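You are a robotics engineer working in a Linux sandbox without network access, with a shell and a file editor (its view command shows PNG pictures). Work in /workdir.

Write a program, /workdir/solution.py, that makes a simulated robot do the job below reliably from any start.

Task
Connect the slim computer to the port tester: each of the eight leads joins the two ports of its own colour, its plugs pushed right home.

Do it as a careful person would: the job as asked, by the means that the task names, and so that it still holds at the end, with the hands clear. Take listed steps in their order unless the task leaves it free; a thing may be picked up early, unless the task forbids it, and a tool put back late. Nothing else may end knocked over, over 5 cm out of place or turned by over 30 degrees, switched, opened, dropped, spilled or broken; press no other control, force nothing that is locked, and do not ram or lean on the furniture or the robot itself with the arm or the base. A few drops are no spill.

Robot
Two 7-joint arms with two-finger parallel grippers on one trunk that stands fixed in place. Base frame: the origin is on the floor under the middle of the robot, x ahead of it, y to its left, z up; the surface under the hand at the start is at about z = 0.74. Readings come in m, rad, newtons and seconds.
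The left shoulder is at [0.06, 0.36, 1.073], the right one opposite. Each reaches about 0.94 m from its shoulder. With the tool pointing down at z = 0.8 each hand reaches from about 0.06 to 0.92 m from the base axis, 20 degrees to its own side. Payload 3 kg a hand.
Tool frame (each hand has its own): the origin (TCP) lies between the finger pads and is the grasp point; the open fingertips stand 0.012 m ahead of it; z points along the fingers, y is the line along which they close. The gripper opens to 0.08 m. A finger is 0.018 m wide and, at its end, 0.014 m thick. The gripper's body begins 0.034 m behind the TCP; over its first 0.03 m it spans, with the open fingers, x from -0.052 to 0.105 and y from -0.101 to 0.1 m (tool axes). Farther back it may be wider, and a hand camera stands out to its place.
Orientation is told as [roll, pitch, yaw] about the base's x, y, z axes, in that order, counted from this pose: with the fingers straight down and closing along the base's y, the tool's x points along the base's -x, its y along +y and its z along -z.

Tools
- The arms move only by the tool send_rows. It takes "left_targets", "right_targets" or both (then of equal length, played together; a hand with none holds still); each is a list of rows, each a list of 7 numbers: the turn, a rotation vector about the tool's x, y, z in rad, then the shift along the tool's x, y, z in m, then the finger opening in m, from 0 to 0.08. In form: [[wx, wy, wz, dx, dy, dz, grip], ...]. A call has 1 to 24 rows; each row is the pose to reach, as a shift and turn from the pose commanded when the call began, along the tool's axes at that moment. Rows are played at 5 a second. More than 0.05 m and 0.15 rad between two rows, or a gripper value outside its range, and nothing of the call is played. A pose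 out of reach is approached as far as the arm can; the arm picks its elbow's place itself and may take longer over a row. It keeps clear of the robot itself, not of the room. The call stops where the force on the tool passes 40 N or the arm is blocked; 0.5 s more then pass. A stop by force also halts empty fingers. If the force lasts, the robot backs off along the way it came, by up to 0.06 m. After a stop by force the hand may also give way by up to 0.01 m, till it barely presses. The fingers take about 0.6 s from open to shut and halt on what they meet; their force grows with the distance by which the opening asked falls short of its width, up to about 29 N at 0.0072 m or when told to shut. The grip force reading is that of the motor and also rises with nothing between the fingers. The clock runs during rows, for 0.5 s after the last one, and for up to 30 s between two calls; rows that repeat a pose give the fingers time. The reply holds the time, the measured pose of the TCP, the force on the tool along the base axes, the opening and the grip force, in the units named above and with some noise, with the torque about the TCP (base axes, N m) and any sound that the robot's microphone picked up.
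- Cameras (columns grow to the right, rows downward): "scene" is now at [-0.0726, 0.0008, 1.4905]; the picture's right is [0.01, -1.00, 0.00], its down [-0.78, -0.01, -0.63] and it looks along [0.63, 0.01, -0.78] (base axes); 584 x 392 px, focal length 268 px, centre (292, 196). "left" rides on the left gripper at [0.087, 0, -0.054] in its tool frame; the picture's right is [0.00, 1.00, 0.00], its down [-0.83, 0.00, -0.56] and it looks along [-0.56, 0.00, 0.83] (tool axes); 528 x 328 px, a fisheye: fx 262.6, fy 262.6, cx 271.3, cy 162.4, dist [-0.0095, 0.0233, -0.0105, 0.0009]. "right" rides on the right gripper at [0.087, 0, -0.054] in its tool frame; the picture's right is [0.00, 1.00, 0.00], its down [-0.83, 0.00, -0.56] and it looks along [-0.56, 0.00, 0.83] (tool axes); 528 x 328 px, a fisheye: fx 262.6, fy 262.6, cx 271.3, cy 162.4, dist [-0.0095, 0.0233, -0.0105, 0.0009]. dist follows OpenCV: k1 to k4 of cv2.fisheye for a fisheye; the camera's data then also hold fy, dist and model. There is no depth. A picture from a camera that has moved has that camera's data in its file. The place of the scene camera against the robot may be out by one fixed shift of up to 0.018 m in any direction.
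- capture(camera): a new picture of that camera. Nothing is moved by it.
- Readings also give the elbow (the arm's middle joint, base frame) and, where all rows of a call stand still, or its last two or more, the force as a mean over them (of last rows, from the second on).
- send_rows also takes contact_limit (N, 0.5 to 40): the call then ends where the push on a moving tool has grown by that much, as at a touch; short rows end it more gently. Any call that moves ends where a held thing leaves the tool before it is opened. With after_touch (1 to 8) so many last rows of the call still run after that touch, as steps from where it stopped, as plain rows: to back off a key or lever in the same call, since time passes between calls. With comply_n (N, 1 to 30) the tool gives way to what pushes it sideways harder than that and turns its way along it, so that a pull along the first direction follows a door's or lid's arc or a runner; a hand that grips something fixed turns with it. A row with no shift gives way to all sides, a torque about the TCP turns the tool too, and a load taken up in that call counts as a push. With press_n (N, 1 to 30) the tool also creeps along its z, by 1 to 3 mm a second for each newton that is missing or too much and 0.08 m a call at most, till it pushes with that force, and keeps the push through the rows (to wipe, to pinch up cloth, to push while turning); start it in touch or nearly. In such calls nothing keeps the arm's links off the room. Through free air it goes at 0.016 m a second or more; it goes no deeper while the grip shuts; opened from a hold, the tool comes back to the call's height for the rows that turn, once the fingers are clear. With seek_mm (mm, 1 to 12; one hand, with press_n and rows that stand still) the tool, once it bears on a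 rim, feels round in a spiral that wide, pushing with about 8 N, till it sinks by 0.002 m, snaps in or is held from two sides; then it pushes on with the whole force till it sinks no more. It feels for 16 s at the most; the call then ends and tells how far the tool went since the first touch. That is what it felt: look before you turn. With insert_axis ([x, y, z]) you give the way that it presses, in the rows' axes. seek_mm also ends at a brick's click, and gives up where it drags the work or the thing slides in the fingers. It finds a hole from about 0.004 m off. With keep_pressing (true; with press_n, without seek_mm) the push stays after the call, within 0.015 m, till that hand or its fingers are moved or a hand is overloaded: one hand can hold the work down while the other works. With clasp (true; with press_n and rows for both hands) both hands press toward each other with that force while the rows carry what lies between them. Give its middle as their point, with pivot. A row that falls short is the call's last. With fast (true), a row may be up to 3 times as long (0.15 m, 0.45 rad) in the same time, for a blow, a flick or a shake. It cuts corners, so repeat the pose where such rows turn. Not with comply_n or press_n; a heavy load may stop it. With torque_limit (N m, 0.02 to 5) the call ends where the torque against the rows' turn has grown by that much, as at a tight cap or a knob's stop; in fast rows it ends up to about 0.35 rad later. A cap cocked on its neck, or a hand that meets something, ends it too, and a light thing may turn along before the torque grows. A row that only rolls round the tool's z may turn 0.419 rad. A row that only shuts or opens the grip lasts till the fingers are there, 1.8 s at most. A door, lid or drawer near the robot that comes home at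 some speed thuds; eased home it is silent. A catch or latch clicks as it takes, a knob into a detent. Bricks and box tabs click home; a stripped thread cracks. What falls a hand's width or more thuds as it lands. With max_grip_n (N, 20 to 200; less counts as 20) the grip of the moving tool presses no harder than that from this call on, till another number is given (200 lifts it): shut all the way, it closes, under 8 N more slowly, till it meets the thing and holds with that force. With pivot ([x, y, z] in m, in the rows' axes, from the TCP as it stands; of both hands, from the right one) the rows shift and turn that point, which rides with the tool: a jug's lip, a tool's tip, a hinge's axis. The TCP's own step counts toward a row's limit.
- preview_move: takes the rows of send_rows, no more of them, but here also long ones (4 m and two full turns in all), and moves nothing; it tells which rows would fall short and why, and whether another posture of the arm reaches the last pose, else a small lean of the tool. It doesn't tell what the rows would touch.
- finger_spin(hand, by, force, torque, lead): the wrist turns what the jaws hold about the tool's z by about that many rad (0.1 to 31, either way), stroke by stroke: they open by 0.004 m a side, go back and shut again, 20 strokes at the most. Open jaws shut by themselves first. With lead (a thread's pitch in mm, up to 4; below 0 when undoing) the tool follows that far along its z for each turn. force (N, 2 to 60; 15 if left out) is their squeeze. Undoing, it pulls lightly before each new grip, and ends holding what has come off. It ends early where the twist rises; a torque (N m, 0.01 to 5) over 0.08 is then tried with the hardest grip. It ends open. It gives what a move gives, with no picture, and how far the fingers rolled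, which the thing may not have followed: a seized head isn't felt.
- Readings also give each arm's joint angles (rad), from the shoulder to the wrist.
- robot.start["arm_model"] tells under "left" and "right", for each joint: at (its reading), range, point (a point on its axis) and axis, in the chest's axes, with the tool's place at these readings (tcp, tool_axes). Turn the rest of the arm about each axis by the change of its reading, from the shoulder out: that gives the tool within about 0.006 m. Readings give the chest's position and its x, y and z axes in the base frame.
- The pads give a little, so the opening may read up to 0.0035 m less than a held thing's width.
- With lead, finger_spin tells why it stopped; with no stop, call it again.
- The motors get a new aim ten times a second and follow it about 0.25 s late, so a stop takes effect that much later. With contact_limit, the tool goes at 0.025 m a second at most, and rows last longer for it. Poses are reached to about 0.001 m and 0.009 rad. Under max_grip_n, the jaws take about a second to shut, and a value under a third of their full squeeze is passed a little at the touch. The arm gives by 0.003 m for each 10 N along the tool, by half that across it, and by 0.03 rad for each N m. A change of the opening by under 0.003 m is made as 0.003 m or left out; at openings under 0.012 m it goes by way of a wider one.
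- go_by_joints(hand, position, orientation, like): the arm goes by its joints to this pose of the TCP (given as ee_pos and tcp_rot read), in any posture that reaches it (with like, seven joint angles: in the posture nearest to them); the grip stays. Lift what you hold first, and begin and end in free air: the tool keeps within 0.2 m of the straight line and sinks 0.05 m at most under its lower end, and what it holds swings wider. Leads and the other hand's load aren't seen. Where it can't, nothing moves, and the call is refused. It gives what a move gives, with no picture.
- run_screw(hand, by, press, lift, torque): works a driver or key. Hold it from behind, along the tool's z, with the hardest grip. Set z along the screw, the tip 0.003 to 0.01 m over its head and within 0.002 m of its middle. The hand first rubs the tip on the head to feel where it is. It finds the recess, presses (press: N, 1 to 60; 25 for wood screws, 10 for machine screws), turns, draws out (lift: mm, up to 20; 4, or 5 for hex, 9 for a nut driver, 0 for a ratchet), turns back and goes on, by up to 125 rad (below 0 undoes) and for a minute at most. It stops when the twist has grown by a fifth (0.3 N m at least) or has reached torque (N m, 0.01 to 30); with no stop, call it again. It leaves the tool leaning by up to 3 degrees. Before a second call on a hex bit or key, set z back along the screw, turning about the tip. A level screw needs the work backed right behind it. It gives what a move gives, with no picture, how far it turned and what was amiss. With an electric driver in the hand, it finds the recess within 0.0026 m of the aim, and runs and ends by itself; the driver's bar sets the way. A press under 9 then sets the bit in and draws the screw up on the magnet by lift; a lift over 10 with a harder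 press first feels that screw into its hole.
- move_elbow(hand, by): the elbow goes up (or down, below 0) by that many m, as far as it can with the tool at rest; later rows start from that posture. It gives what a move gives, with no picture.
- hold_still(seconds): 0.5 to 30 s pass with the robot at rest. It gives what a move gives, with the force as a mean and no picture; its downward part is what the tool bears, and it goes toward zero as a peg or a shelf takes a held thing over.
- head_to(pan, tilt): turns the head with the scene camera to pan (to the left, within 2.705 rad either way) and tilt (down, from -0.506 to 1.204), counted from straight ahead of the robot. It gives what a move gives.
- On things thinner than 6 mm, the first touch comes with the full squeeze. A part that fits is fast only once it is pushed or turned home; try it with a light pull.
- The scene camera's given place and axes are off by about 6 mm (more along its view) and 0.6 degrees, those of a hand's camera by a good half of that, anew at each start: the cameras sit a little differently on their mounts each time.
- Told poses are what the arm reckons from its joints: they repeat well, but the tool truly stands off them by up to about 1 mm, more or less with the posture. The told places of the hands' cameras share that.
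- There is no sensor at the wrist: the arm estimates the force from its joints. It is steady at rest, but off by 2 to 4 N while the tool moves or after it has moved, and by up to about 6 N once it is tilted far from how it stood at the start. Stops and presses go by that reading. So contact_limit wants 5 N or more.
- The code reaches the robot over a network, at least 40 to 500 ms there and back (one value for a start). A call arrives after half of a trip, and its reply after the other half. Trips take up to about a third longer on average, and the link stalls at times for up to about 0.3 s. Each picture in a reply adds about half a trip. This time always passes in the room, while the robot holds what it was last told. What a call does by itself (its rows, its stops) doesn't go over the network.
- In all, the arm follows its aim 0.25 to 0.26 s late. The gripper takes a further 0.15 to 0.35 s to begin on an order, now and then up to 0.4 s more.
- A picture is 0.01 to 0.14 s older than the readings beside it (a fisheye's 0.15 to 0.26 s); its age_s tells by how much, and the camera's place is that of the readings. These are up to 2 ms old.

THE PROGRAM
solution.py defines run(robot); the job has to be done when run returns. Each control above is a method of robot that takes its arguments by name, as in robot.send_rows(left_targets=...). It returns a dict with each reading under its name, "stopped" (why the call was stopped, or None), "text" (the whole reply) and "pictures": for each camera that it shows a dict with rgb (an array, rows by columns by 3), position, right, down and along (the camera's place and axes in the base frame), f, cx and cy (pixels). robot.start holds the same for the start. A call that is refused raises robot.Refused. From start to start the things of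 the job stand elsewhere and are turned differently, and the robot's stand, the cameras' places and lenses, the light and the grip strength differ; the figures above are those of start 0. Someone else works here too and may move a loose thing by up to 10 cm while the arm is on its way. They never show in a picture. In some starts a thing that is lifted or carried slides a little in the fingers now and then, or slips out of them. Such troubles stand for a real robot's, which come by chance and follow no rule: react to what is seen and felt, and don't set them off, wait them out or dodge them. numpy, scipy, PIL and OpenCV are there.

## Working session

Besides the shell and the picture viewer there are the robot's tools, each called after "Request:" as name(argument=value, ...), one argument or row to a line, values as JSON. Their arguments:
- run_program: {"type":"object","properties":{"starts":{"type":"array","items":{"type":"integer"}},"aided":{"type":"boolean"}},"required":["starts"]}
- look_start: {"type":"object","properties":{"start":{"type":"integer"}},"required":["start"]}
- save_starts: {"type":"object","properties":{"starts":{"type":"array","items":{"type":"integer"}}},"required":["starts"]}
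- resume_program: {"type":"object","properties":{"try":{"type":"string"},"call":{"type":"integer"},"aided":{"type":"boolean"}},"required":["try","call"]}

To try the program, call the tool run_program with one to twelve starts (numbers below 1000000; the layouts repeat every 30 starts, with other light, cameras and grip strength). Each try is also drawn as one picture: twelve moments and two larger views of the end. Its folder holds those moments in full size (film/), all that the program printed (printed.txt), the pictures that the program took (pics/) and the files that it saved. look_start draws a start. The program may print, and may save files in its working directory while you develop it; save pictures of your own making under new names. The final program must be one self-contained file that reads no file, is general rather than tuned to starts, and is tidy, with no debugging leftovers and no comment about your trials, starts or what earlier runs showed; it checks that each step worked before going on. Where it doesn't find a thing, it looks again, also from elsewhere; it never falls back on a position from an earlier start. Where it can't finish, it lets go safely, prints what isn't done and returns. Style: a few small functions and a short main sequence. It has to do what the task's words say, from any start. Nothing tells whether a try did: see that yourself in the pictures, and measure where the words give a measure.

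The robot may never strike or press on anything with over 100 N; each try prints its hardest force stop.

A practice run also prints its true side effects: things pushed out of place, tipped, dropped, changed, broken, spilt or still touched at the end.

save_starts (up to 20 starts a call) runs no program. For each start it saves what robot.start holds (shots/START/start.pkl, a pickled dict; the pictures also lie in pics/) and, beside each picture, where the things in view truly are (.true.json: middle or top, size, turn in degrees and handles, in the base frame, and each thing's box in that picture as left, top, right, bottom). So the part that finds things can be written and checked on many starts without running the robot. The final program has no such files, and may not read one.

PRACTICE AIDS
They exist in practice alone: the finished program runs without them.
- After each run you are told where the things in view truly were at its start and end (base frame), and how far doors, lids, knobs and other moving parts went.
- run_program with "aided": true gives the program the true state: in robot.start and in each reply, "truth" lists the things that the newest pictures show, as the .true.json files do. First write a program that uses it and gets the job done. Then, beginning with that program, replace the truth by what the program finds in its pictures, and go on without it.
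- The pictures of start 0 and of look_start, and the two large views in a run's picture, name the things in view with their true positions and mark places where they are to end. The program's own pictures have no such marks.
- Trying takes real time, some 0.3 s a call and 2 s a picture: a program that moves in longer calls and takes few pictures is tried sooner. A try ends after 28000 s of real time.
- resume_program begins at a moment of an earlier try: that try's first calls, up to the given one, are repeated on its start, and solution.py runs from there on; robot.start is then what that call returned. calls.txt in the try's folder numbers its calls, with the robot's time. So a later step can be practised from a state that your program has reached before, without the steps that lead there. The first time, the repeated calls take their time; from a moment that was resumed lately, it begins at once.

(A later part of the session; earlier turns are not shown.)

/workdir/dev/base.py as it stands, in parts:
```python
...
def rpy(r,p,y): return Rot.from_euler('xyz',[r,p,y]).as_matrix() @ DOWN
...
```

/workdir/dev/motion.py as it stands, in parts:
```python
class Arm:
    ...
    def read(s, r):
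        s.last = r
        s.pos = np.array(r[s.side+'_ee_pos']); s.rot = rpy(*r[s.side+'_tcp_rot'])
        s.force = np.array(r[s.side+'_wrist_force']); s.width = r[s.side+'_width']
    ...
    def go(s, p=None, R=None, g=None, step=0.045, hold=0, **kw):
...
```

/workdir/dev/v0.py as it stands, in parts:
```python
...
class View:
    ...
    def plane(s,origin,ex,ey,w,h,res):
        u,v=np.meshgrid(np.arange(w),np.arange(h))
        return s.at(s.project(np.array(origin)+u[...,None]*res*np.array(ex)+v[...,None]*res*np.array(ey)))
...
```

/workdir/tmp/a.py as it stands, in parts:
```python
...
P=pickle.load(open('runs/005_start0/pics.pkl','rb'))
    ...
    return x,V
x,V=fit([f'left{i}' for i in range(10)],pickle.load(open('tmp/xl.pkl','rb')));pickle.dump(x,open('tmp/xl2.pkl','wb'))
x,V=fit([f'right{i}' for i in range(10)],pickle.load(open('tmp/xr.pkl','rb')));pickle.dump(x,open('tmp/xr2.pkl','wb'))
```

View /workdir/tmp/a.png

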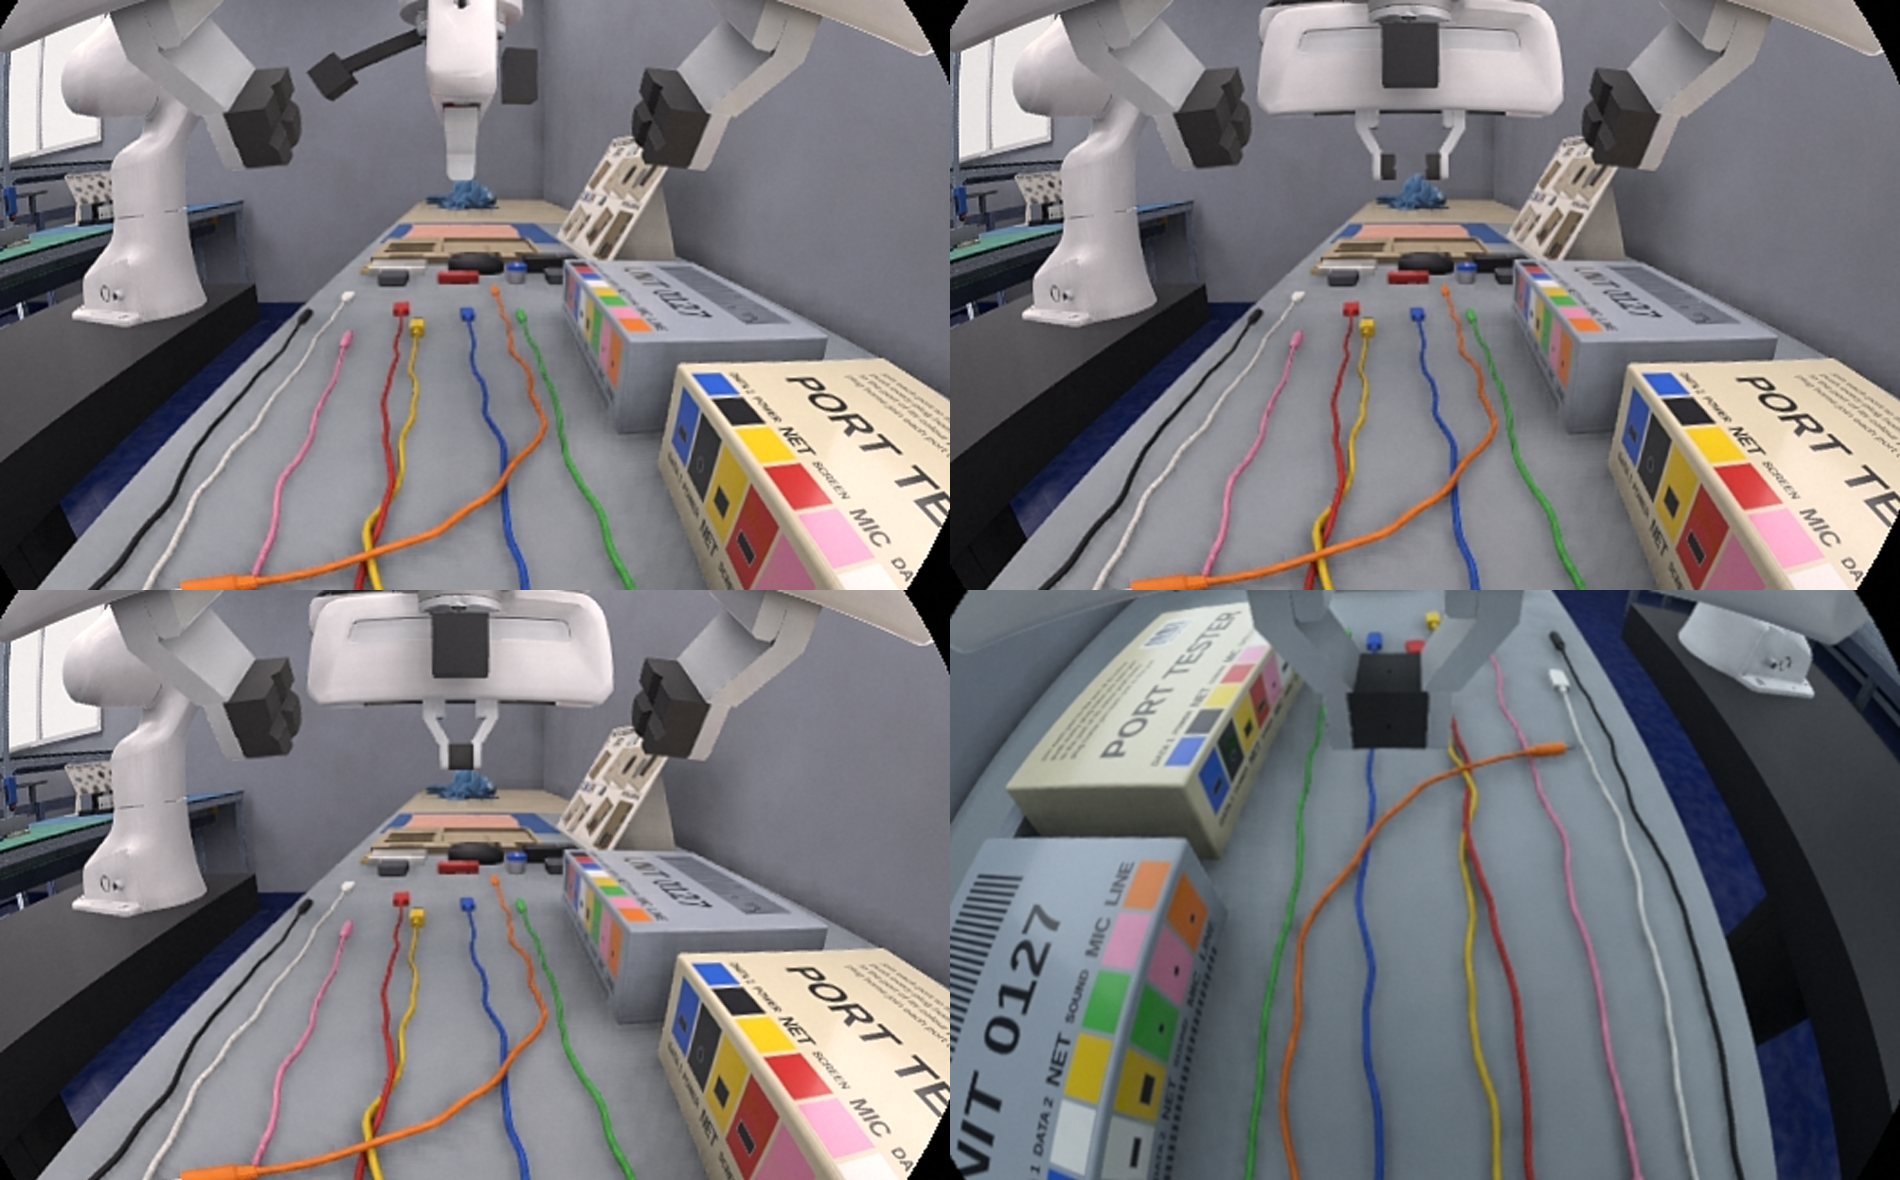

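View /workdir/tmp/b.png

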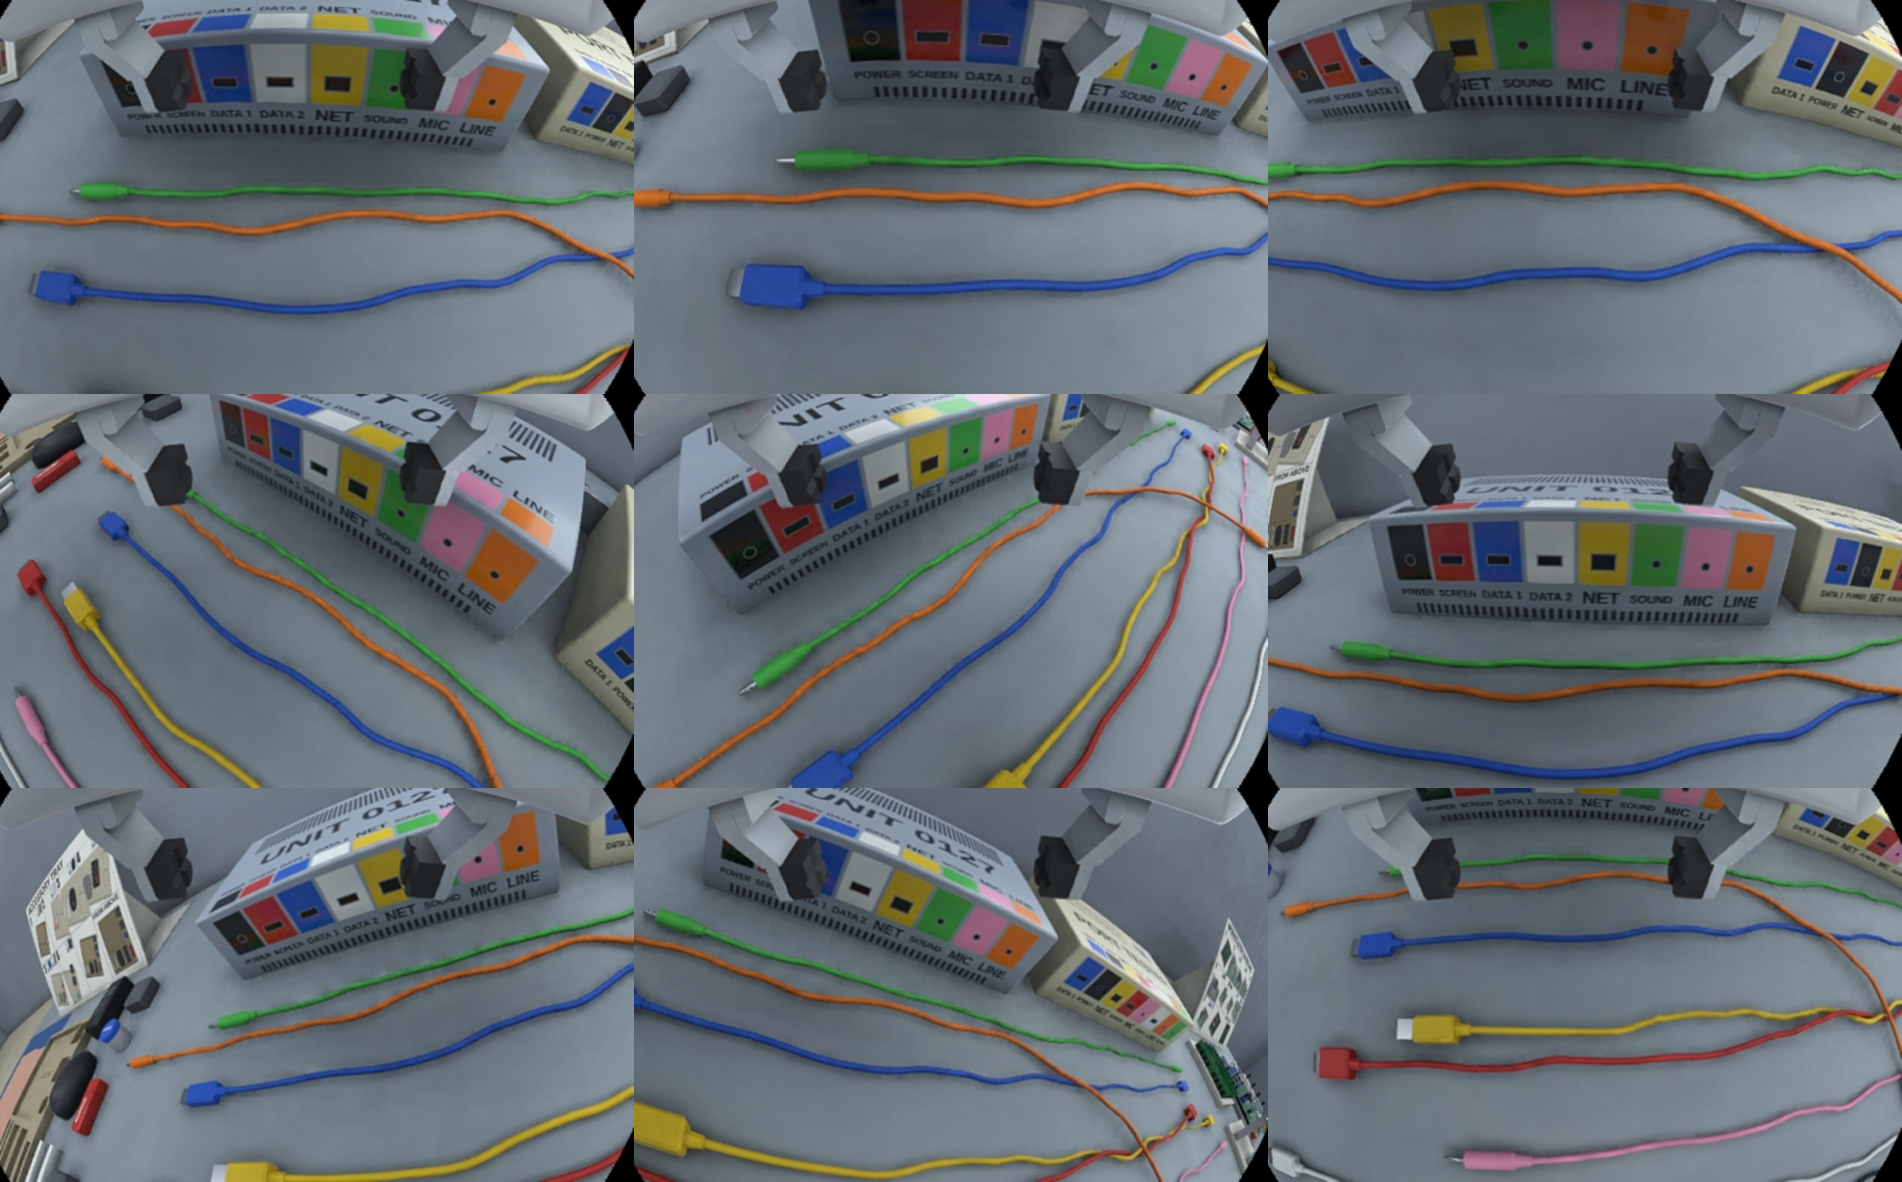

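```bash
cd /workdir; sed -i 's/for i in range(10)\],pickle/for i in range(9)],pickle/g' tmp/a.py; cat >> tmp/a.py <<'E'
xr=x; xl=pickle.load(open('tmp/xl2.pkl','rb'))
def grid(im,res,step=0.01,c=None):
    h,w=im.shape[:2]; im=np.clip(im,0,255).astype(np.uint8).copy(); n=step/res
    cx,cy=c or (w//2,h//2)
    for k in np.arange(-40,41):
        for j in np.arange(-40,41):
            cv2.circle(im,(int(round(cx+k*n)),int(round(cy+j*n))),2 if (k==0 or j==0) else 1,(255,0,255),-1)
    return im
A=grid(View(P['side0'],xr[:6]).plane([0.5003-0.125,0.1197-0.02,0.9196+0.1],[1,0,0],[0,0,-1],900,500,1/4000),1/4000,c=(500,400))
B=grid(View(P['side1'],xr[:6]).plane([0.5-0.125,0.1001-0.009,0.92+0.1],[1,0,0],[0,0,-1],1000,500,1/4000),1/4000,c=(500,400))
Q=pickle.load(open('runs/003_start0/pics.pkl','rb'))
rows=[]
for PP,k,m,c,yaw,z in((P,'left9',xl,(0.453,0.265),3,0.7465),(P,'left2',xl,(0.509,0.319),3,0.7445),(P,'left2',xl,(0.572,0.31),0,0.745),(P,'left9',xl,(0.428,0.338),5,0.7455),(Q,'g',xl,(0.313,0.305),2,0.746),(Q,'f',xl,(0.453,0.265),3,0.7465),(Q,'l',xr,(0.49,-0.262),-165,0.7455),(Q,'e',xl,(0.509,0.319),3,0.7445)):
    a=np.radians(yaw+90); ex=np.array([np.cos(a),np.sin(a),0]); ey=np.array([np.sin(a),-np.cos(a),0])
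    rows.append(grid(View(PP[k],m[:6]).plane(np.r_[c,z]-ex*.05-ey*.015,ex,ey,950,300,1e-4),1e-4,0.005,c=(500,150)))
M=np.vstack([np.hstack([A,B])]+[np.hstack(rows[i:i+2]) for i in range(0,8,2)])
cv2.imwrite('tmp/a.png',M[...,::-1])
E
python3 tmp/a.py | tail -11
```

```text
[-0.0059 -0.0037  0.0045  0.0024  0.0001  0.0016  0.6086 -0.1228  0.782  -0.1082 -0.014   0.023   0.0136] [131, 142, 2, 6, 137, 144, 224, 114, 149] 0.12964673991149236
[0.0004 0.0004 0.0003 0.0001 0.0001 0.     0.     0.     0.     0.0004 0.     0.     0.    ]
right0 [-0.06  0.    0.14  0.32] 127 0.1067780121313069 [ 0.0869  0.0004 -0.0537] [-0.5615 -0.0006  0.8275]
right1 [ 0.16  0.1  -0.13 -0.45] 146 0.19279364411668884 [ 0.0865  0.0007 -0.0534] [-0.5614 -0.0009  0.8275]
right2 [ 19.14 -13.67 -11.12   0.36] 21 0.2506628151113967 [ 0.0867  0.0004 -0.0537] [-0.5612 -0.0005  0.8277]
right3 [-2.17  0.25  1.18  9.53] 34 0.1853384768276734 [ 0.0865  0.0005 -0.0536] [-0.5611 -0.0004  0.8277]
right4 [ 0.18  0.06 -0.17 -0.36] 136 0.06657715012454586 [ 0.0864  0.0002 -0.0532] [-0.5621 -0.0007  0.8271]
right5 [-0.16  0.04  0.23 -0.4 ] 144 0.09830697446729876 [ 0.0871  0.0006 -0.0535] [-0.5626 -0.001   0.8268]
right6 [ 0.03 -0.09 -0.04  1.28] 224 0.15565452061984603 [ 0.0863  0.0006 -0.0534] [-0.5613 -0.0027  0.8276]
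right7 [-0.11 -0.05  0.    2.4 ] 116 0.116763525206949 [ 0.0868  0.0006 -0.0534] [-0.5616 -0.0012  0.8274]
right8 [-0.14 -0.01  0.09  1.43] 144 0.09965553974837116 [ 0.0867  0.0004 -0.0537] [-0.5611 -0.0003  0.8277]
```

View /workdir/tmp/a.png

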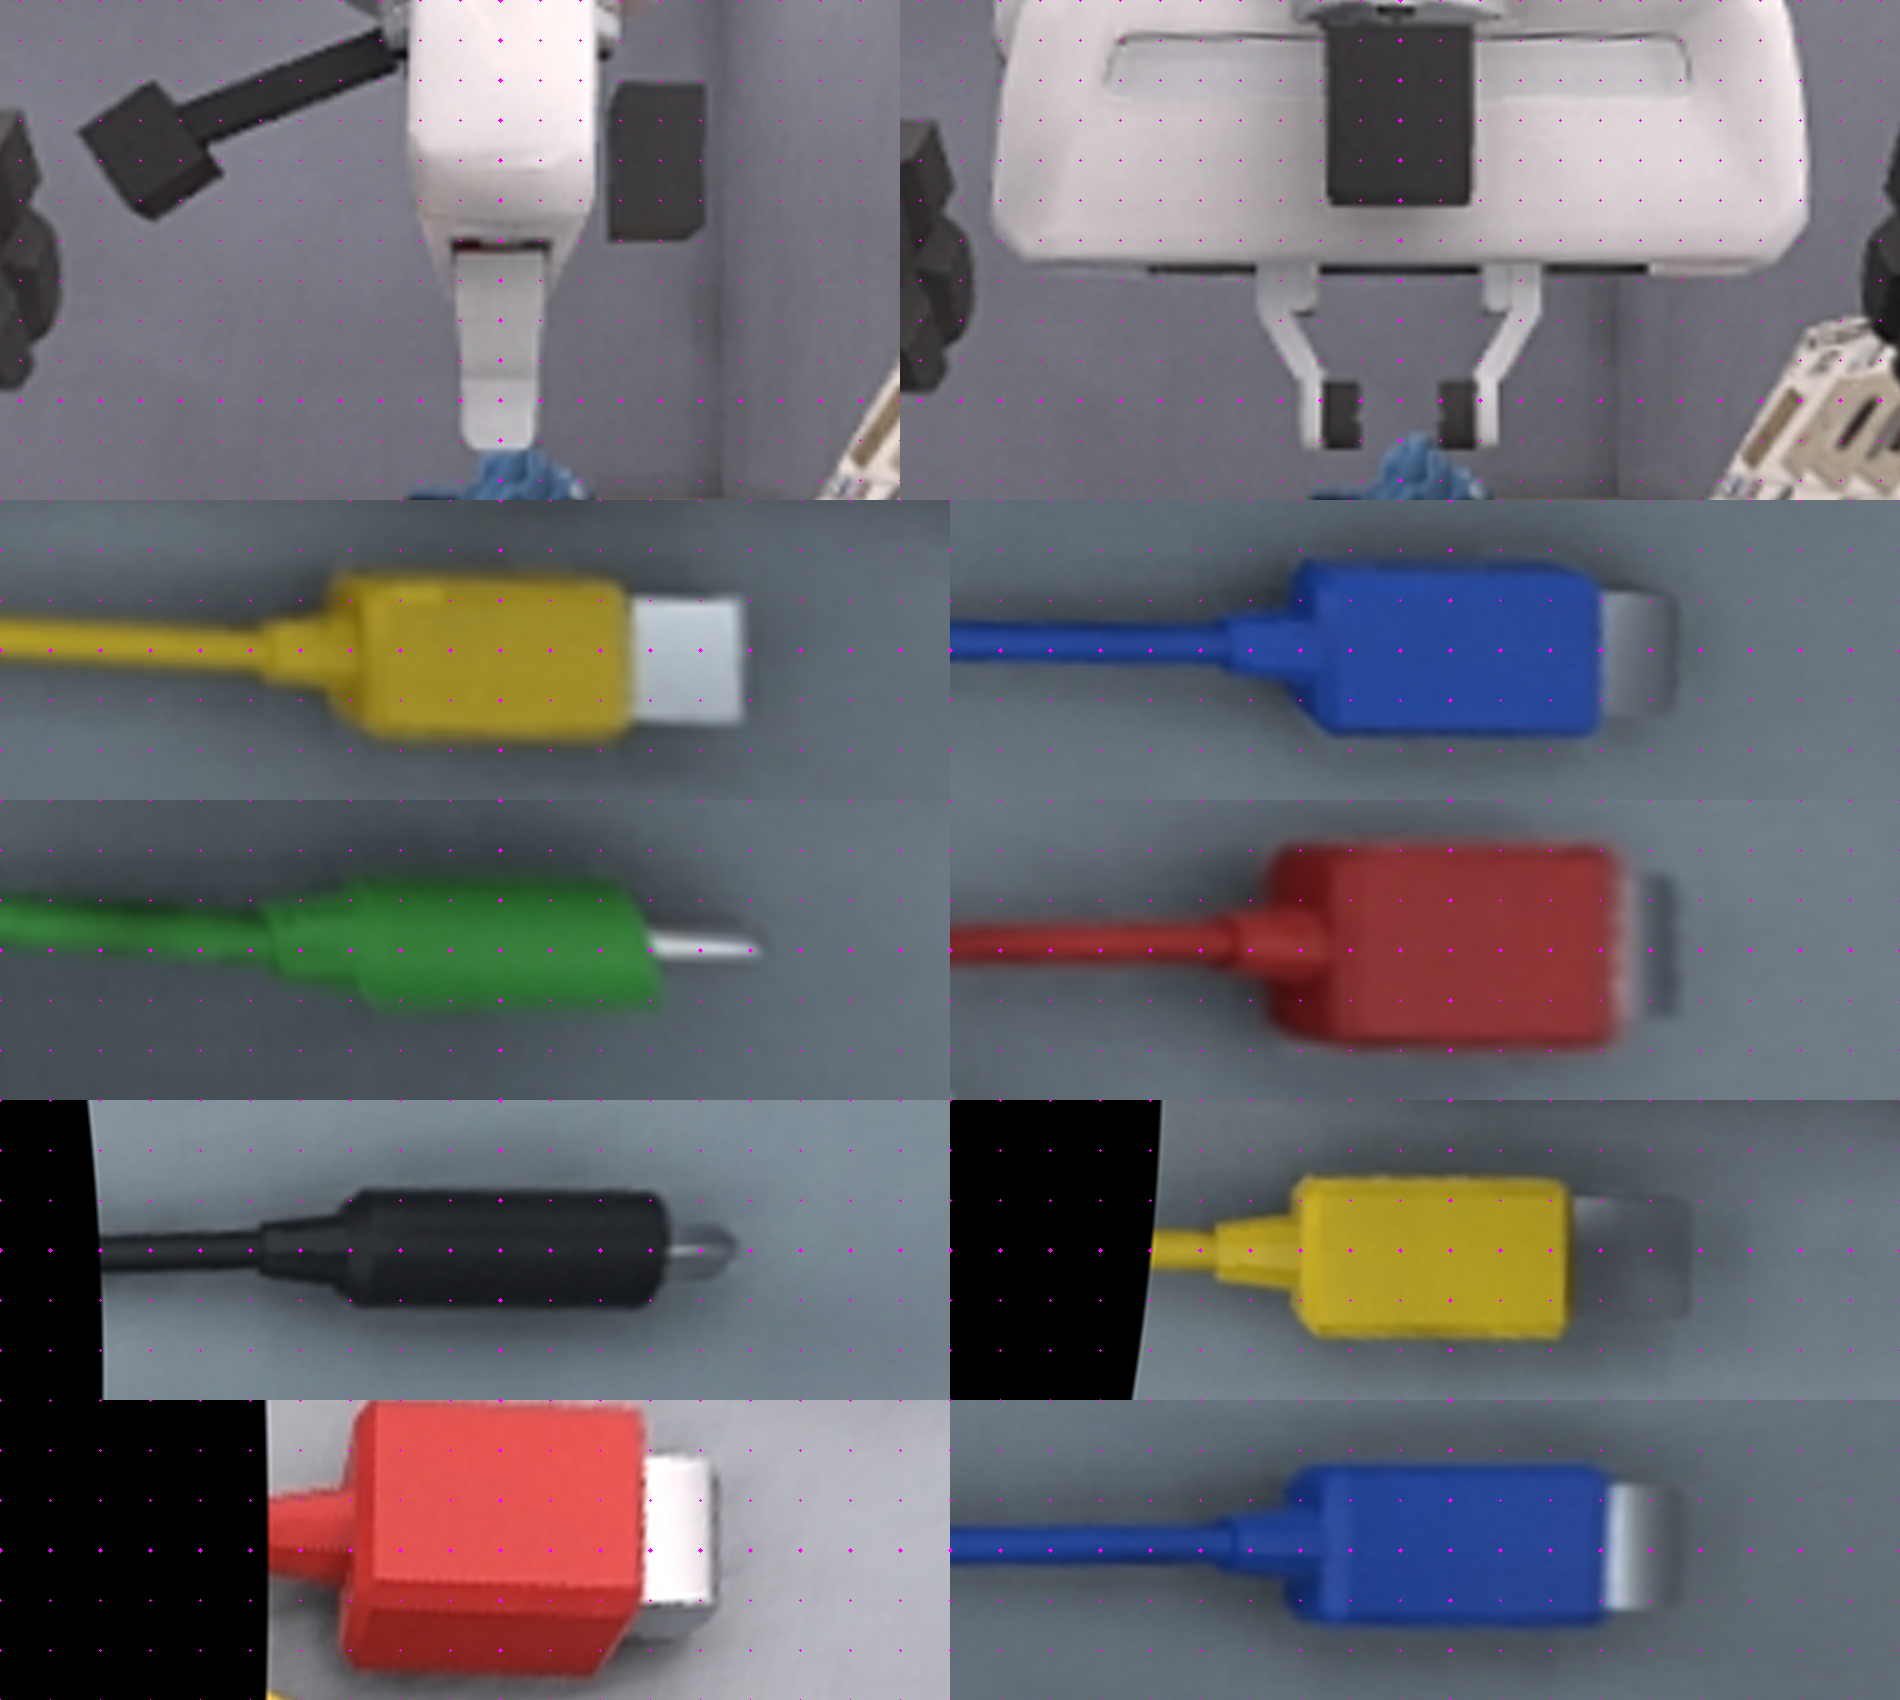

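```bash
cd /workdir; cat > dev/exp.py <<'E'
np.set_printoptions(precision=4,suppress=True,linewidth=170)
BOX={'left':(0.6147,0.1835,0.7812,-0.0543),'right':(0.6086,-0.1228,0.7815,-0.1082)}
ORDER={'left':'black red blue white yellow green pink orange'.split(),'right':'blue black yellow red pink white orange green'.split()}
DIM={'blue':(.016,.009,.026,.011),'white':(.016,.009,.026,.011),'red':(.02,.011,.028,.009),'yellow':(.015,.013,.025,.014),'black':(.012,.012,.030,.010),'green':(.01,.01,.026,.014)}
pics={}
def snap(A,k):
    r=A.robot.capture(camera=A.side); p=r['pictures'][A.side]; t=r.get('truth'); r=A.last; p['tcp']=r[A.side+'_ee_pos']; p['rot']=r[A.side+'_tcp_rot']; p['w']=r[A.side+'_width']; p['truth']=t; pics[k]=p
    pickle.dump(pics,open('pics.pkl','wb'))
def port(side,col):
    q=BOX[side]; b=0.105-0.03*ORDER[side].index(col); y=q[3]
    return np.array([q[0]-b*np.sin(y),q[1]+b*np.cos(y),q[2]]),np.array([np.cos(y),np.sin(y),0]),y
def log(A,tag,ref=None):
    r=A.last; s=A.side
    extra=''
    if ref is not None:
        p,a,off=ref; tip=A.pos+A.rot@off; d=tip-p; extra=' tip a,b,c mm '+str(np.round(1000*np.array([d@a,d@np.cross([0,0,1],a),d[2]]),1))
    print(tag,r['time'],A.pos,r[s+'_tcp_rot'],'F',A.force,'M',r[s+'_moment'],'w',A.width,r[s+'_gripper_force'],extra,[l for l in r['text'].split('\n') if not l.startswith(('left','right','time','chest','head'))])
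def pick(A,col,c,yaw,back=0.0,tag=''):
    w,h,lb,lt=DIM[col]; Ltot=0.008+lb+lt; a=np.radians(yaw+90); ax=np.array([np.cos(a),np.sin(a),0]); a=(a+np.pi)%(2*np.pi)-np.pi
    s=-Ltot/2+0.008+0.009-back
    g=np.array([c[0],c[1],0.753])+s*ax
    A.go(g+[0,0,0.10],rpy(0,0,a),g=w+0.01); A.go(g+[0,0,0.02],hold=2); snap(A,tag+'pre')
    A.go(g,step=0.005,hold=2); log(A,'down'); snap(A,tag+'down')
    A.go(g=0.0,hold=3); log(A,'shut'); snap(A,tag+'shut')
    off=np.array([-(Ltot/2-s),0,A.pos[2]-0.74-h/2])
    A.go(g+[0,0,0.06],step=0.02,hold=2); log(A,'up')
    return off
def front(A,col,off,gap,up=0.0):
    p,a,y=port(A.side,col); R=rpy(0,0,y)
    return p-a*gap-R@off+[0,0,up],R
E
cat dev/base.py dev/motion.py dev/exp.py > solution.py; cat >> solution.py <<'E'
def run(robot):
    L=Arm(robot,'left'); R=Arm(robot,'right')
    off=pick(L,'blue',(0.509,0.319),3)
    p,a,y=port('left','blue'); ref=(p,a,off)
    L.go(*front(L,'blue',off,0.04,0.025),step=0.03); L.go(*front(L,'blue',off,0.012),hold=3); log(L,'front',ref); snap(L,'front')
    R.go([0.52,-0.05,0.88],rpy(0,0,np.pi/2)); R.go([0.53,0.06,0.82],Rot.from_euler('x',0.45).as_matrix()@rpy(0,0,np.pi/2),hold=3); snap(R,'side')
    for g in (0.004,0.001,-0.001,-0.003,-0.005,-0.007,-0.009,-0.011,-0.013,-0.015):
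        r=L.go(*front(L,'blue',off,g),step=0.002,hold=2); log(L,f'g{g}',ref)
        if abs(L.force@a)>25: break
    snap(L,'in'); snap(R,'sidein')
    L.go(g=0.022,hold=3); log(L,'open',ref); L.go(L.cp+[0,0,0.04],hold=2); snap(L,'after'); snap(R,'sideafter')
E
```

```text
(no output)
```

Request:
run_program(
  starts=[0],
  aided=true,
)

```text
start 0: the program ran to its end; ended at 46 s after 30 calls; force stops 0; side effects: none; picture: runs/006_start0/film.png
truly, at the start (base frame, m): black test lead middle [0.322, 0.001, 0.742]; black test plug middle [0.313, 0.305, 0.746], turned 2.0 degrees; black test plug middle [0.331, -0.302, 0.746], turned -178.0 degrees; red test lead middle [0.451, 0.037, 0.744]; red test plug middle [0.428, 0.338, 0.745], turned 5.0 degrees; red test plug middle [0.49, -0.262, 0.746], turned -165.0 degrees; blue test lead middle [0.522, 0.017, 0.742]; blue test plug middle [0.509, 0.319, 0.744], turned 3.0 degrees; blue test plug middle [0.536, -0.285, 0.744], turned -177.0 degrees; white test lead middle [0.349, 0.093, 0.742]; white test plug middle [0.346, 0.395, 0.744], turned 1.0 degrees; white test plug middle [0.352, -0.21, 0.744], turned -179.0 degrees; yellow test lead middle [0.463, -0.037, 0.743]; yellow test plug middle [0.453, 0.265, 0.746], turned 3.0 degrees; yellow test plug middle [0.471, -0.339, 0.746], turned -177.0 degrees; green test lead middle [0.572, 0.007, 0.742]
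truly, at the end (base frame, m): black test lead middle [0.322, 0.001, 0.742]; black test plug middle [0.313, 0.305, 0.746], turned 2.0 degrees; black test plug middle [0.331, -0.302, 0.746], turned -178.0 degrees; red test lead middle [0.451, 0.037, 0.744]; red test plug middle [0.428, 0.338, 0.745], turned 5.0 degrees; red test plug middle [0.49, -0.262, 0.746], turned -165.0 degrees; blue test lead middle [0.519, 0.015, 0.749]; blue test plug middle [0.604, 0.229, 0.782], turned -93.0 degrees; blue test plug middle [0.535, -0.279, 0.744], turned -177.0 degrees; white test lead middle [0.349, 0.093, 0.742]; white test plug middle [0.346, 0.395, 0.744], turned 1.0 degrees; white test plug middle [0.352, -0.21, 0.744], turned -179.0 degrees; yellow test lead middle [0.463, -0.037, 0.743]; yellow test plug middle [0.453, 0.265, 0.746], turned 3.0 degrees; yellow test plug middle [0.471, -0.339, 0.746], turned -177.0 degrees; green test lead middle [0.572, 0.007, 0.742]
down 7.5 [0.5096 0.3132 0.753 ] [-0.002, 0.003, 1.623] F [-0.2  0.5  0.3] M [-0.17, -0.17, 0.01] w 0.0256 0.0  []
shut 10.0 [0.5096 0.3132 0.7532] [-0.002, 0.003, 1.623] F [0.  0.  1.3] M [-0.12, -0.12, -0.01] w 0.0151 28.8  []
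up 12.3 [0.5094 0.3135 0.8132] [-0.002, 0.003, 1.623] F [0.4 0.7 0.5] M [-0.06, -0.05, -0.04] w 0.0151 28.8  []
front 17.2 [0.5766 0.2303 0.7898] [0.002, 0.002, -0.056] F [ 0.6 -0.3  0.3] M [0.11, -0.06, -0.11] w 0.0151 29.2  tip a,b,c mm [-12.6  -0.4  -0.2] []
g0.004 25.9 [0.5851 0.2305 0.7895] [0.002, 0.002, -0.056] F [ 0.7 -0.6  1.3] M [0.1, 0.03, -0.04] w 0.0151 29.0  tip a,b,c mm [-4.1  0.3 -0.5] []
g0.001 27.5 [0.5877 0.2302 0.7897] [0.002, 0.002, -0.056] F [0.1 0.2 0.4] M [-0.02, -0.08, -0.03] w 0.0151 28.9  tip a,b,c mm [-1.5  0.1 -0.3] []
g-0.001 28.9 [0.5901 0.2301 0.7905] [0.002, 0.0, -0.057] F [-2.8 -1.2  2.6] M [0.1, -0.1, -0.02] w 0.0151 28.5  tip a,b,c mm [0.9 0.1 0.6] []
g-0.003 30.6 [0.5908 0.2299 0.7905] [0.002, 0.002, -0.057] F [-4.  -0.2  2.4] M [0.02, -0.02, 0.02] w 0.0151 29.4  tip a,b,c mm [ 1.6 -0.   0.5] []
g-0.005 32.2 [0.5914 0.2297 0.7906] [0.002, 0.003, -0.057] F [-7.6 -0.2  3.3] M [0.05, -0.04, 0.03] w 0.0151 28.7  tip a,b,c mm [ 2.2 -0.2  0.6] []
g-0.007 33.6 [0.593  0.2295 0.7905] [0.002, 0.005, -0.058] F [-11.3   0.7   5.1] M [-0.08, -0.07, -0.02] w 0.0151 28.9  tip a,b,c mm [ 3.8 -0.3  0.5] []
g-0.009 35.3 [0.5938 0.2295 0.7906] [0.002, 0.003, -0.058] F [-13.9   1.3   7.2] M [-0.11, -0.14, -0.04] w 0.0151 29.3  tip a,b,c mm [ 4.6 -0.3  0.6] []
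g-0.011 37.0 [0.5978 0.2294 0.7905] [0.002, 0.005, -0.058] F [-8.7 -0.2  4.1] M [0.06, -0.14, -0.06] w 0.0151 29.5  tip a,b,c mm [ 8.6 -0.2  0.5] ['heard: snap']
g-0.013 38.4 [0.5978 0.2294 0.7905] [0.002, 0.005, -0.058] F [-13.6   0.4   7.4] M [0.07, -0.2, -0.06] w 0.0151 28.9  tip a,b,c mm [ 8.6 -0.2  0.5] []
g-0.015 40.0 [0.5979 0.2294 0.7905] [0.004, 0.007, -0.058] F [-19.1   0.8   9.5] M [0.07, -0.18, -0.06] w 0.0151 29.0  tip a,b,c mm [ 8.7 -0.1  0.4] []
open 43.6 [0.5978 0.2294 0.7906] [0.004, 0.007, -0.058] F [-0.6 -0.7  0.9] M [0.06, -0.15, -0.08] w 0.0223 0.0  tip a,b,c mm [ 8.6 -0.2  0.5] []
```

```bash
cd /workdir; cat > dev/sheet.py <<'E'
import sys,pickle,cv2,numpy as np
P=pickle.load(open(f'runs/{sys.argv[1]}/pics.pkl','rb'))
f=float(sys.argv[2]); n=int(sys.argv[3]); keys=sys.argv[4:] or list(P)
ims=[]
for k in keys:
    im=P[k]['rgb']
    im=im[::-1,::-1] if P[k].get('model') else im[40:368,28:556]
    im=cv2.resize(im,None,fx=f,fy=f,interpolation=cv2.INTER_CUBIC); cv2.putText(im,k,(30,25),0,0.7,(255,255,0),2); ims.append(im)
while len(ims)%n: ims.append(ims[0]*0)
cv2.imwrite('tmp/a.png',np.vstack([np.hstack(ims[i:i+n]) for i in range(0,len(ims),n)])[...,::-1])
E
python3 dev/sheet.py 006_start0 1.2 3; python3 -c "
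import pickle
P=pickle.load(open('runs/006_start0/pics.pkl','rb'))
for k,p in P.items(): print(k,[t for t in p['truth'] if 'blue' in t['name'] and 'plug' in t['name']])"
```

```text
pre [{'name': 'blue test plug', 'centre': [0.509, 0.319, 0.744], 'size': [0.016, 0.009, 0.045], 'yaw': 3.0, 'tilt': 90, 'foot_top_z': [0.74, 0.749]}, {'name': 'blue test plug', 'centre': [0.536, -0.285, 0.744], 'size': [0.016, 0.009, 0.045], 'yaw': -177.0, 'tilt': 90, 'foot_top_z': [0.74, 0.749]}]
down [{'name': 'blue test plug', 'centre': [0.509, 0.319, 0.744], 'size': [0.016, 0.009, 0.045], 'yaw': 3.0, 'tilt': 90, 'foot_top_z': [0.74, 0.749]}, {'name': 'blue test plug', 'centre': [0.536, -0.285, 0.744], 'size': [0.016, 0.009, 0.045], 'yaw': -177.0, 'tilt': 90, 'foot_top_z': [0.74, 0.749]}]
shut [{'name': 'blue test plug', 'centre': [0.509, 0.319, 0.745], 'size': [0.016, 0.009, 0.045], 'yaw': 3.0, 'tilt': 90, 'foot_top_z': [0.74, 0.749]}, {'name': 'blue test plug', 'centre': [0.536, -0.285, 0.744], 'size': [0.016, 0.009, 0.045], 'yaw': -177.0, 'tilt': 90, 'foot_top_z': [0.74, 0.749]}]
front [{'name': 'blue test plug', 'centre': [0.583, 0.23, 0.781], 'size': [0.016, 0.009, 0.045], 'yaw': -93.0, 'tilt': 90, 'foot_top_z': [0.776, 0.786]}, {'name': 'blue test plug', 'centre': [0.535, -0.279, 0.744], 'size': [0.016, 0.009, 0.045], 'yaw': -177.0, 'tilt': 90, 'foot_top_z': [0.74, 0.749]}]
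side [{'name': 'blue test plug', 'centre': [0.583, 0.23, 0.781], 'size': [0.016, 0.009, 0.045], 'yaw': -93.0, 'tilt': 90, 'foot_top_z': [0.776, 0.786]}, {'name': 'blue test plug', 'centre': [0.535, -0.279, 0.744], 'size': [0.016, 0.009, 0.045], 'yaw': -177.0, 'tilt': 90, 'foot_top_z': [0.74, 0.749]}]
in [{'name': 'blue test plug', 'centre': [0.604, 0.229, 0.782], 'size': [0.016, 0.009, 0.045], 'yaw': -93.0, 'tilt': 90, 'foot_top_z': [0.777, 0.787]}, {'name': 'blue test plug', 'centre': [0.535, -0.279, 0.744], 'size': [0.016, 0.009, 0.045], 'yaw': -177.0, 'tilt': 90, 'foot_top_z': [0.74, 0.749]}]
sidein [{'name': 'blue test plug', 'centre': [0.604, 0.229, 0.782], 'size': [0.016, 0.009, 0.045], 'yaw': -93.0, 'tilt': 90, 'foot_top_z': [0.777, 0.787]}, {'name': 'blue test plug', 'centre': [0.535, -0.279, 0.744], 'size': [0.016, 0.009, 0.045], 'yaw': -177.0, 'tilt': 90, 'foot_top_z': [0.74, 0.749]}]
after [{'name': 'blue test plug', 'centre': [0.604, 0.229, 0.782], 'size': [0.016, 0.009, 0.045], 'yaw': -93.0, 'tilt': 90, 'foot_top_z': [0.777, 0.787]}, {'name': 'blue test plug', 'centre': [0.535, -0.279, 0.744], 'size': [0.016, 0.009, 0.045], 'yaw': -177.0, 'tilt': 90, 'foot_top_z': [0.74, 0.749]}]
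sideafter [{'name': 'blue test plug', 'centre': [0.604, 0.229, 0.782], 'size': [0.016, 0.009, 0.045], 'yaw': -93.0, 'tilt': 90, 'foot_top_z': [0.777, 0.787]}, {'name': 'blue test plug', 'centre': [0.535, -0.279, 0.744], 'size': [0.016, 0.009, 0.045], 'yaw': -177.0, 'tilt': 90, 'foot_top_z': [0.74, 0.749]}]
```

View /workdir/tmp/a.png

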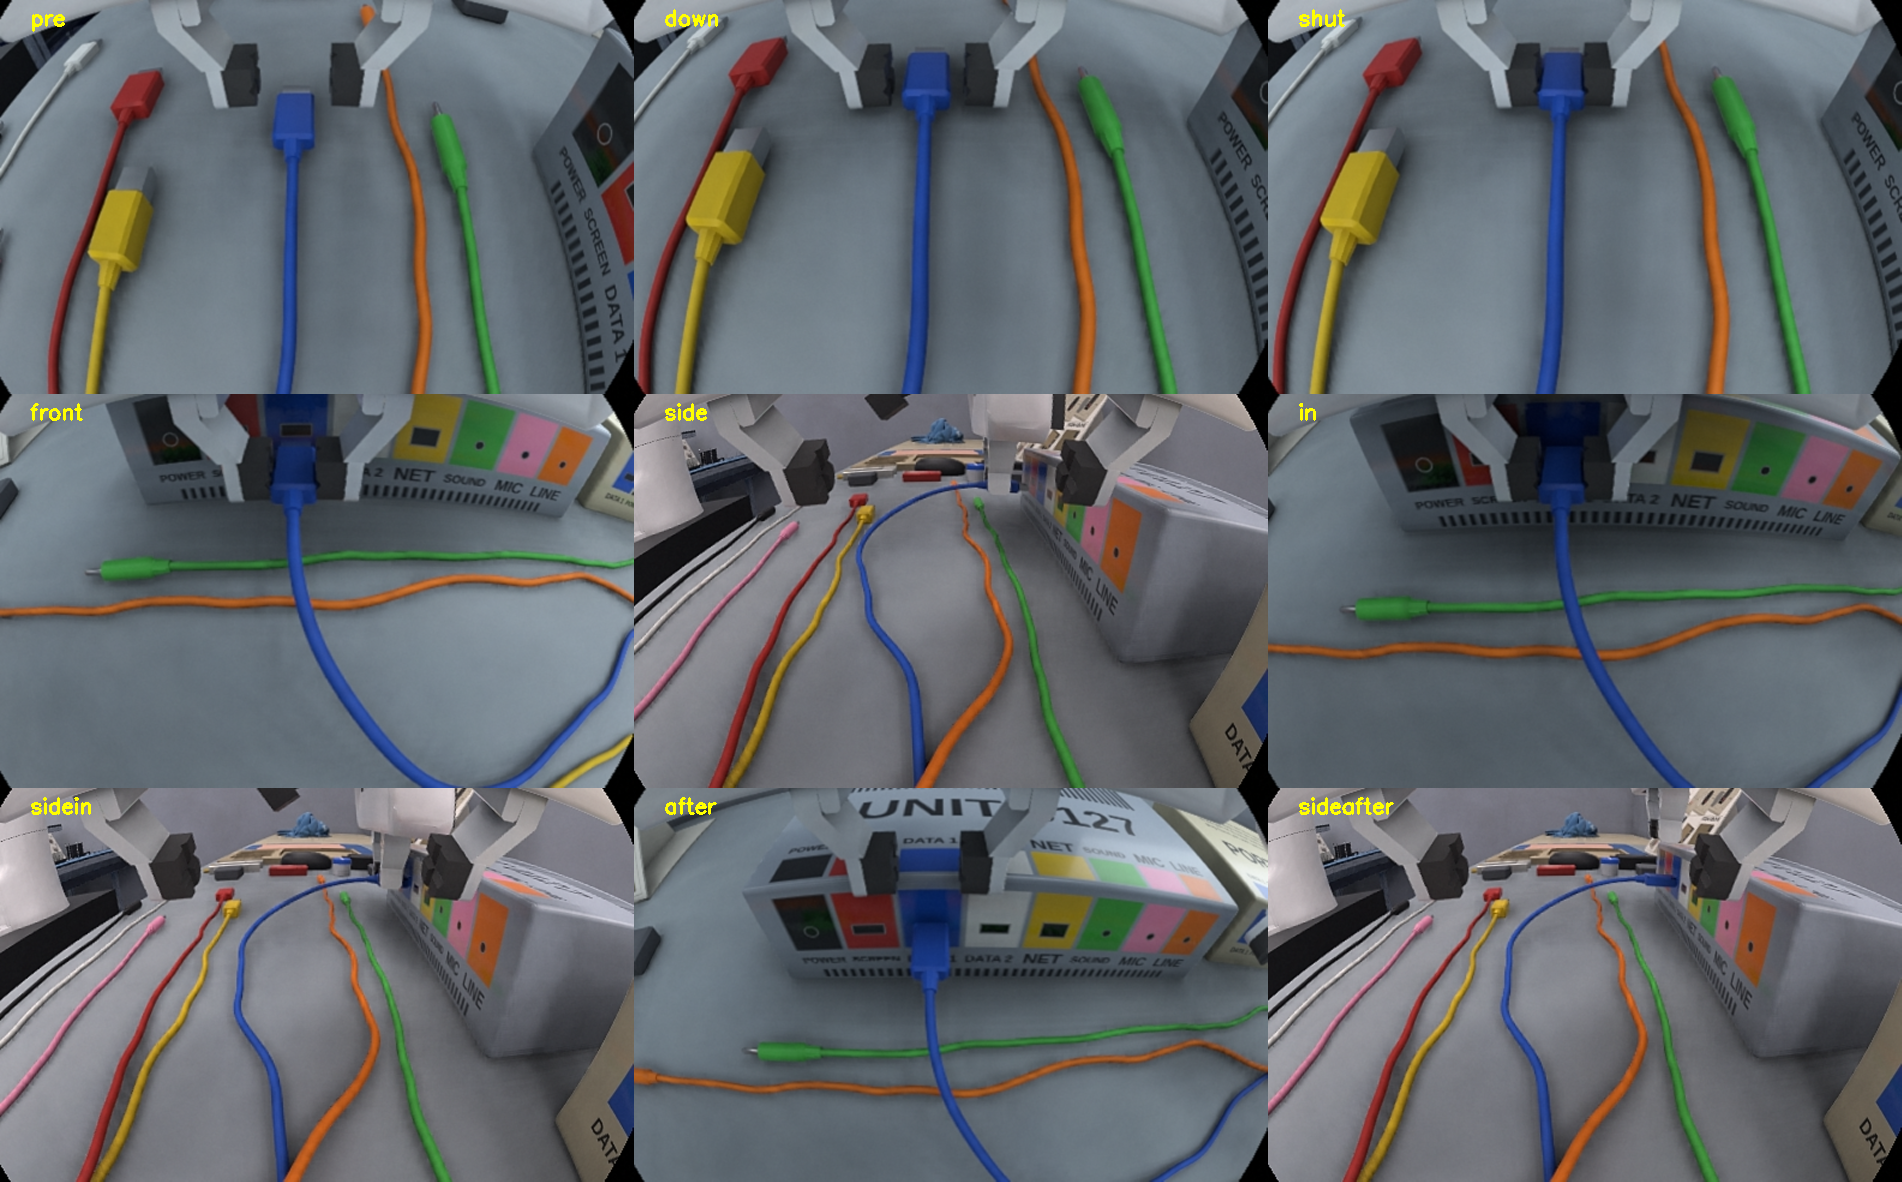

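```bash
cd /workdir; tail -5 runs/006_start0/calls.txt; python3 - <<'E'
s=open('dev/exp.py').read()
s=s.replace("'blue':(.016,.009,.026,.011),'white':(.016,.009,.026,.011)","'blue':(.016,.009,.028,.009),'white':(.016,.009,.028,.009)").replace('0.7812','0.782').replace('0.7815','0.782')
open('dev/exp.py','w').write(s)
E
cat dev/base.py dev/motion.py dev/exp.py > solution.py; cat >> solution.py <<'E'
def run(robot):
    L=Arm(robot,'left'); R=Arm(robot,'right'); L.grip=0.022
    L.go(L.cp+[-0.03,0,0.04])
    off=pick(L,'red',(0.428,0.338),5,back=0.0185)
    p,a,y=port('left','red'); ref=(p,a,off)
    L.go(*front(L,'red',off,0.06,0.025),step=0.03); L.go(*front(L,'red',off,0.012),hold=3); log(L,'front',ref); snap(L,'front'); snap(R,'side')
    for g in (0.004,0.001,-0.001,-0.003,-0.005,-0.007,-0.009,-0.011,-0.013,-0.015):
        r=L.go(*front(L,'red',off,g),step=0.002,hold=2); log(L,f'g{g}',ref)
        if abs(L.force@a)>25: break
    snap(L,'in'); snap(R,'sidein')
    L.go(g=0.012,hold=3); log(L,'open',ref); L.go(L.cp+[0,0,0.04],hold=2); snap(L,'after')
    for k,p in pics.items(): print(k,[(t['centre'],t['yaw'],t['tilt']) for t in p['truth'] if 'red' in t['name'] and 'plug' in t['name'] and t['centre'][1]>0])
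E
```

```text
26 40.8 s capture
27 43.6 s send_rows
28 45.1 s send_rows
29 45.4 s capture
30 45.9 s capture
```

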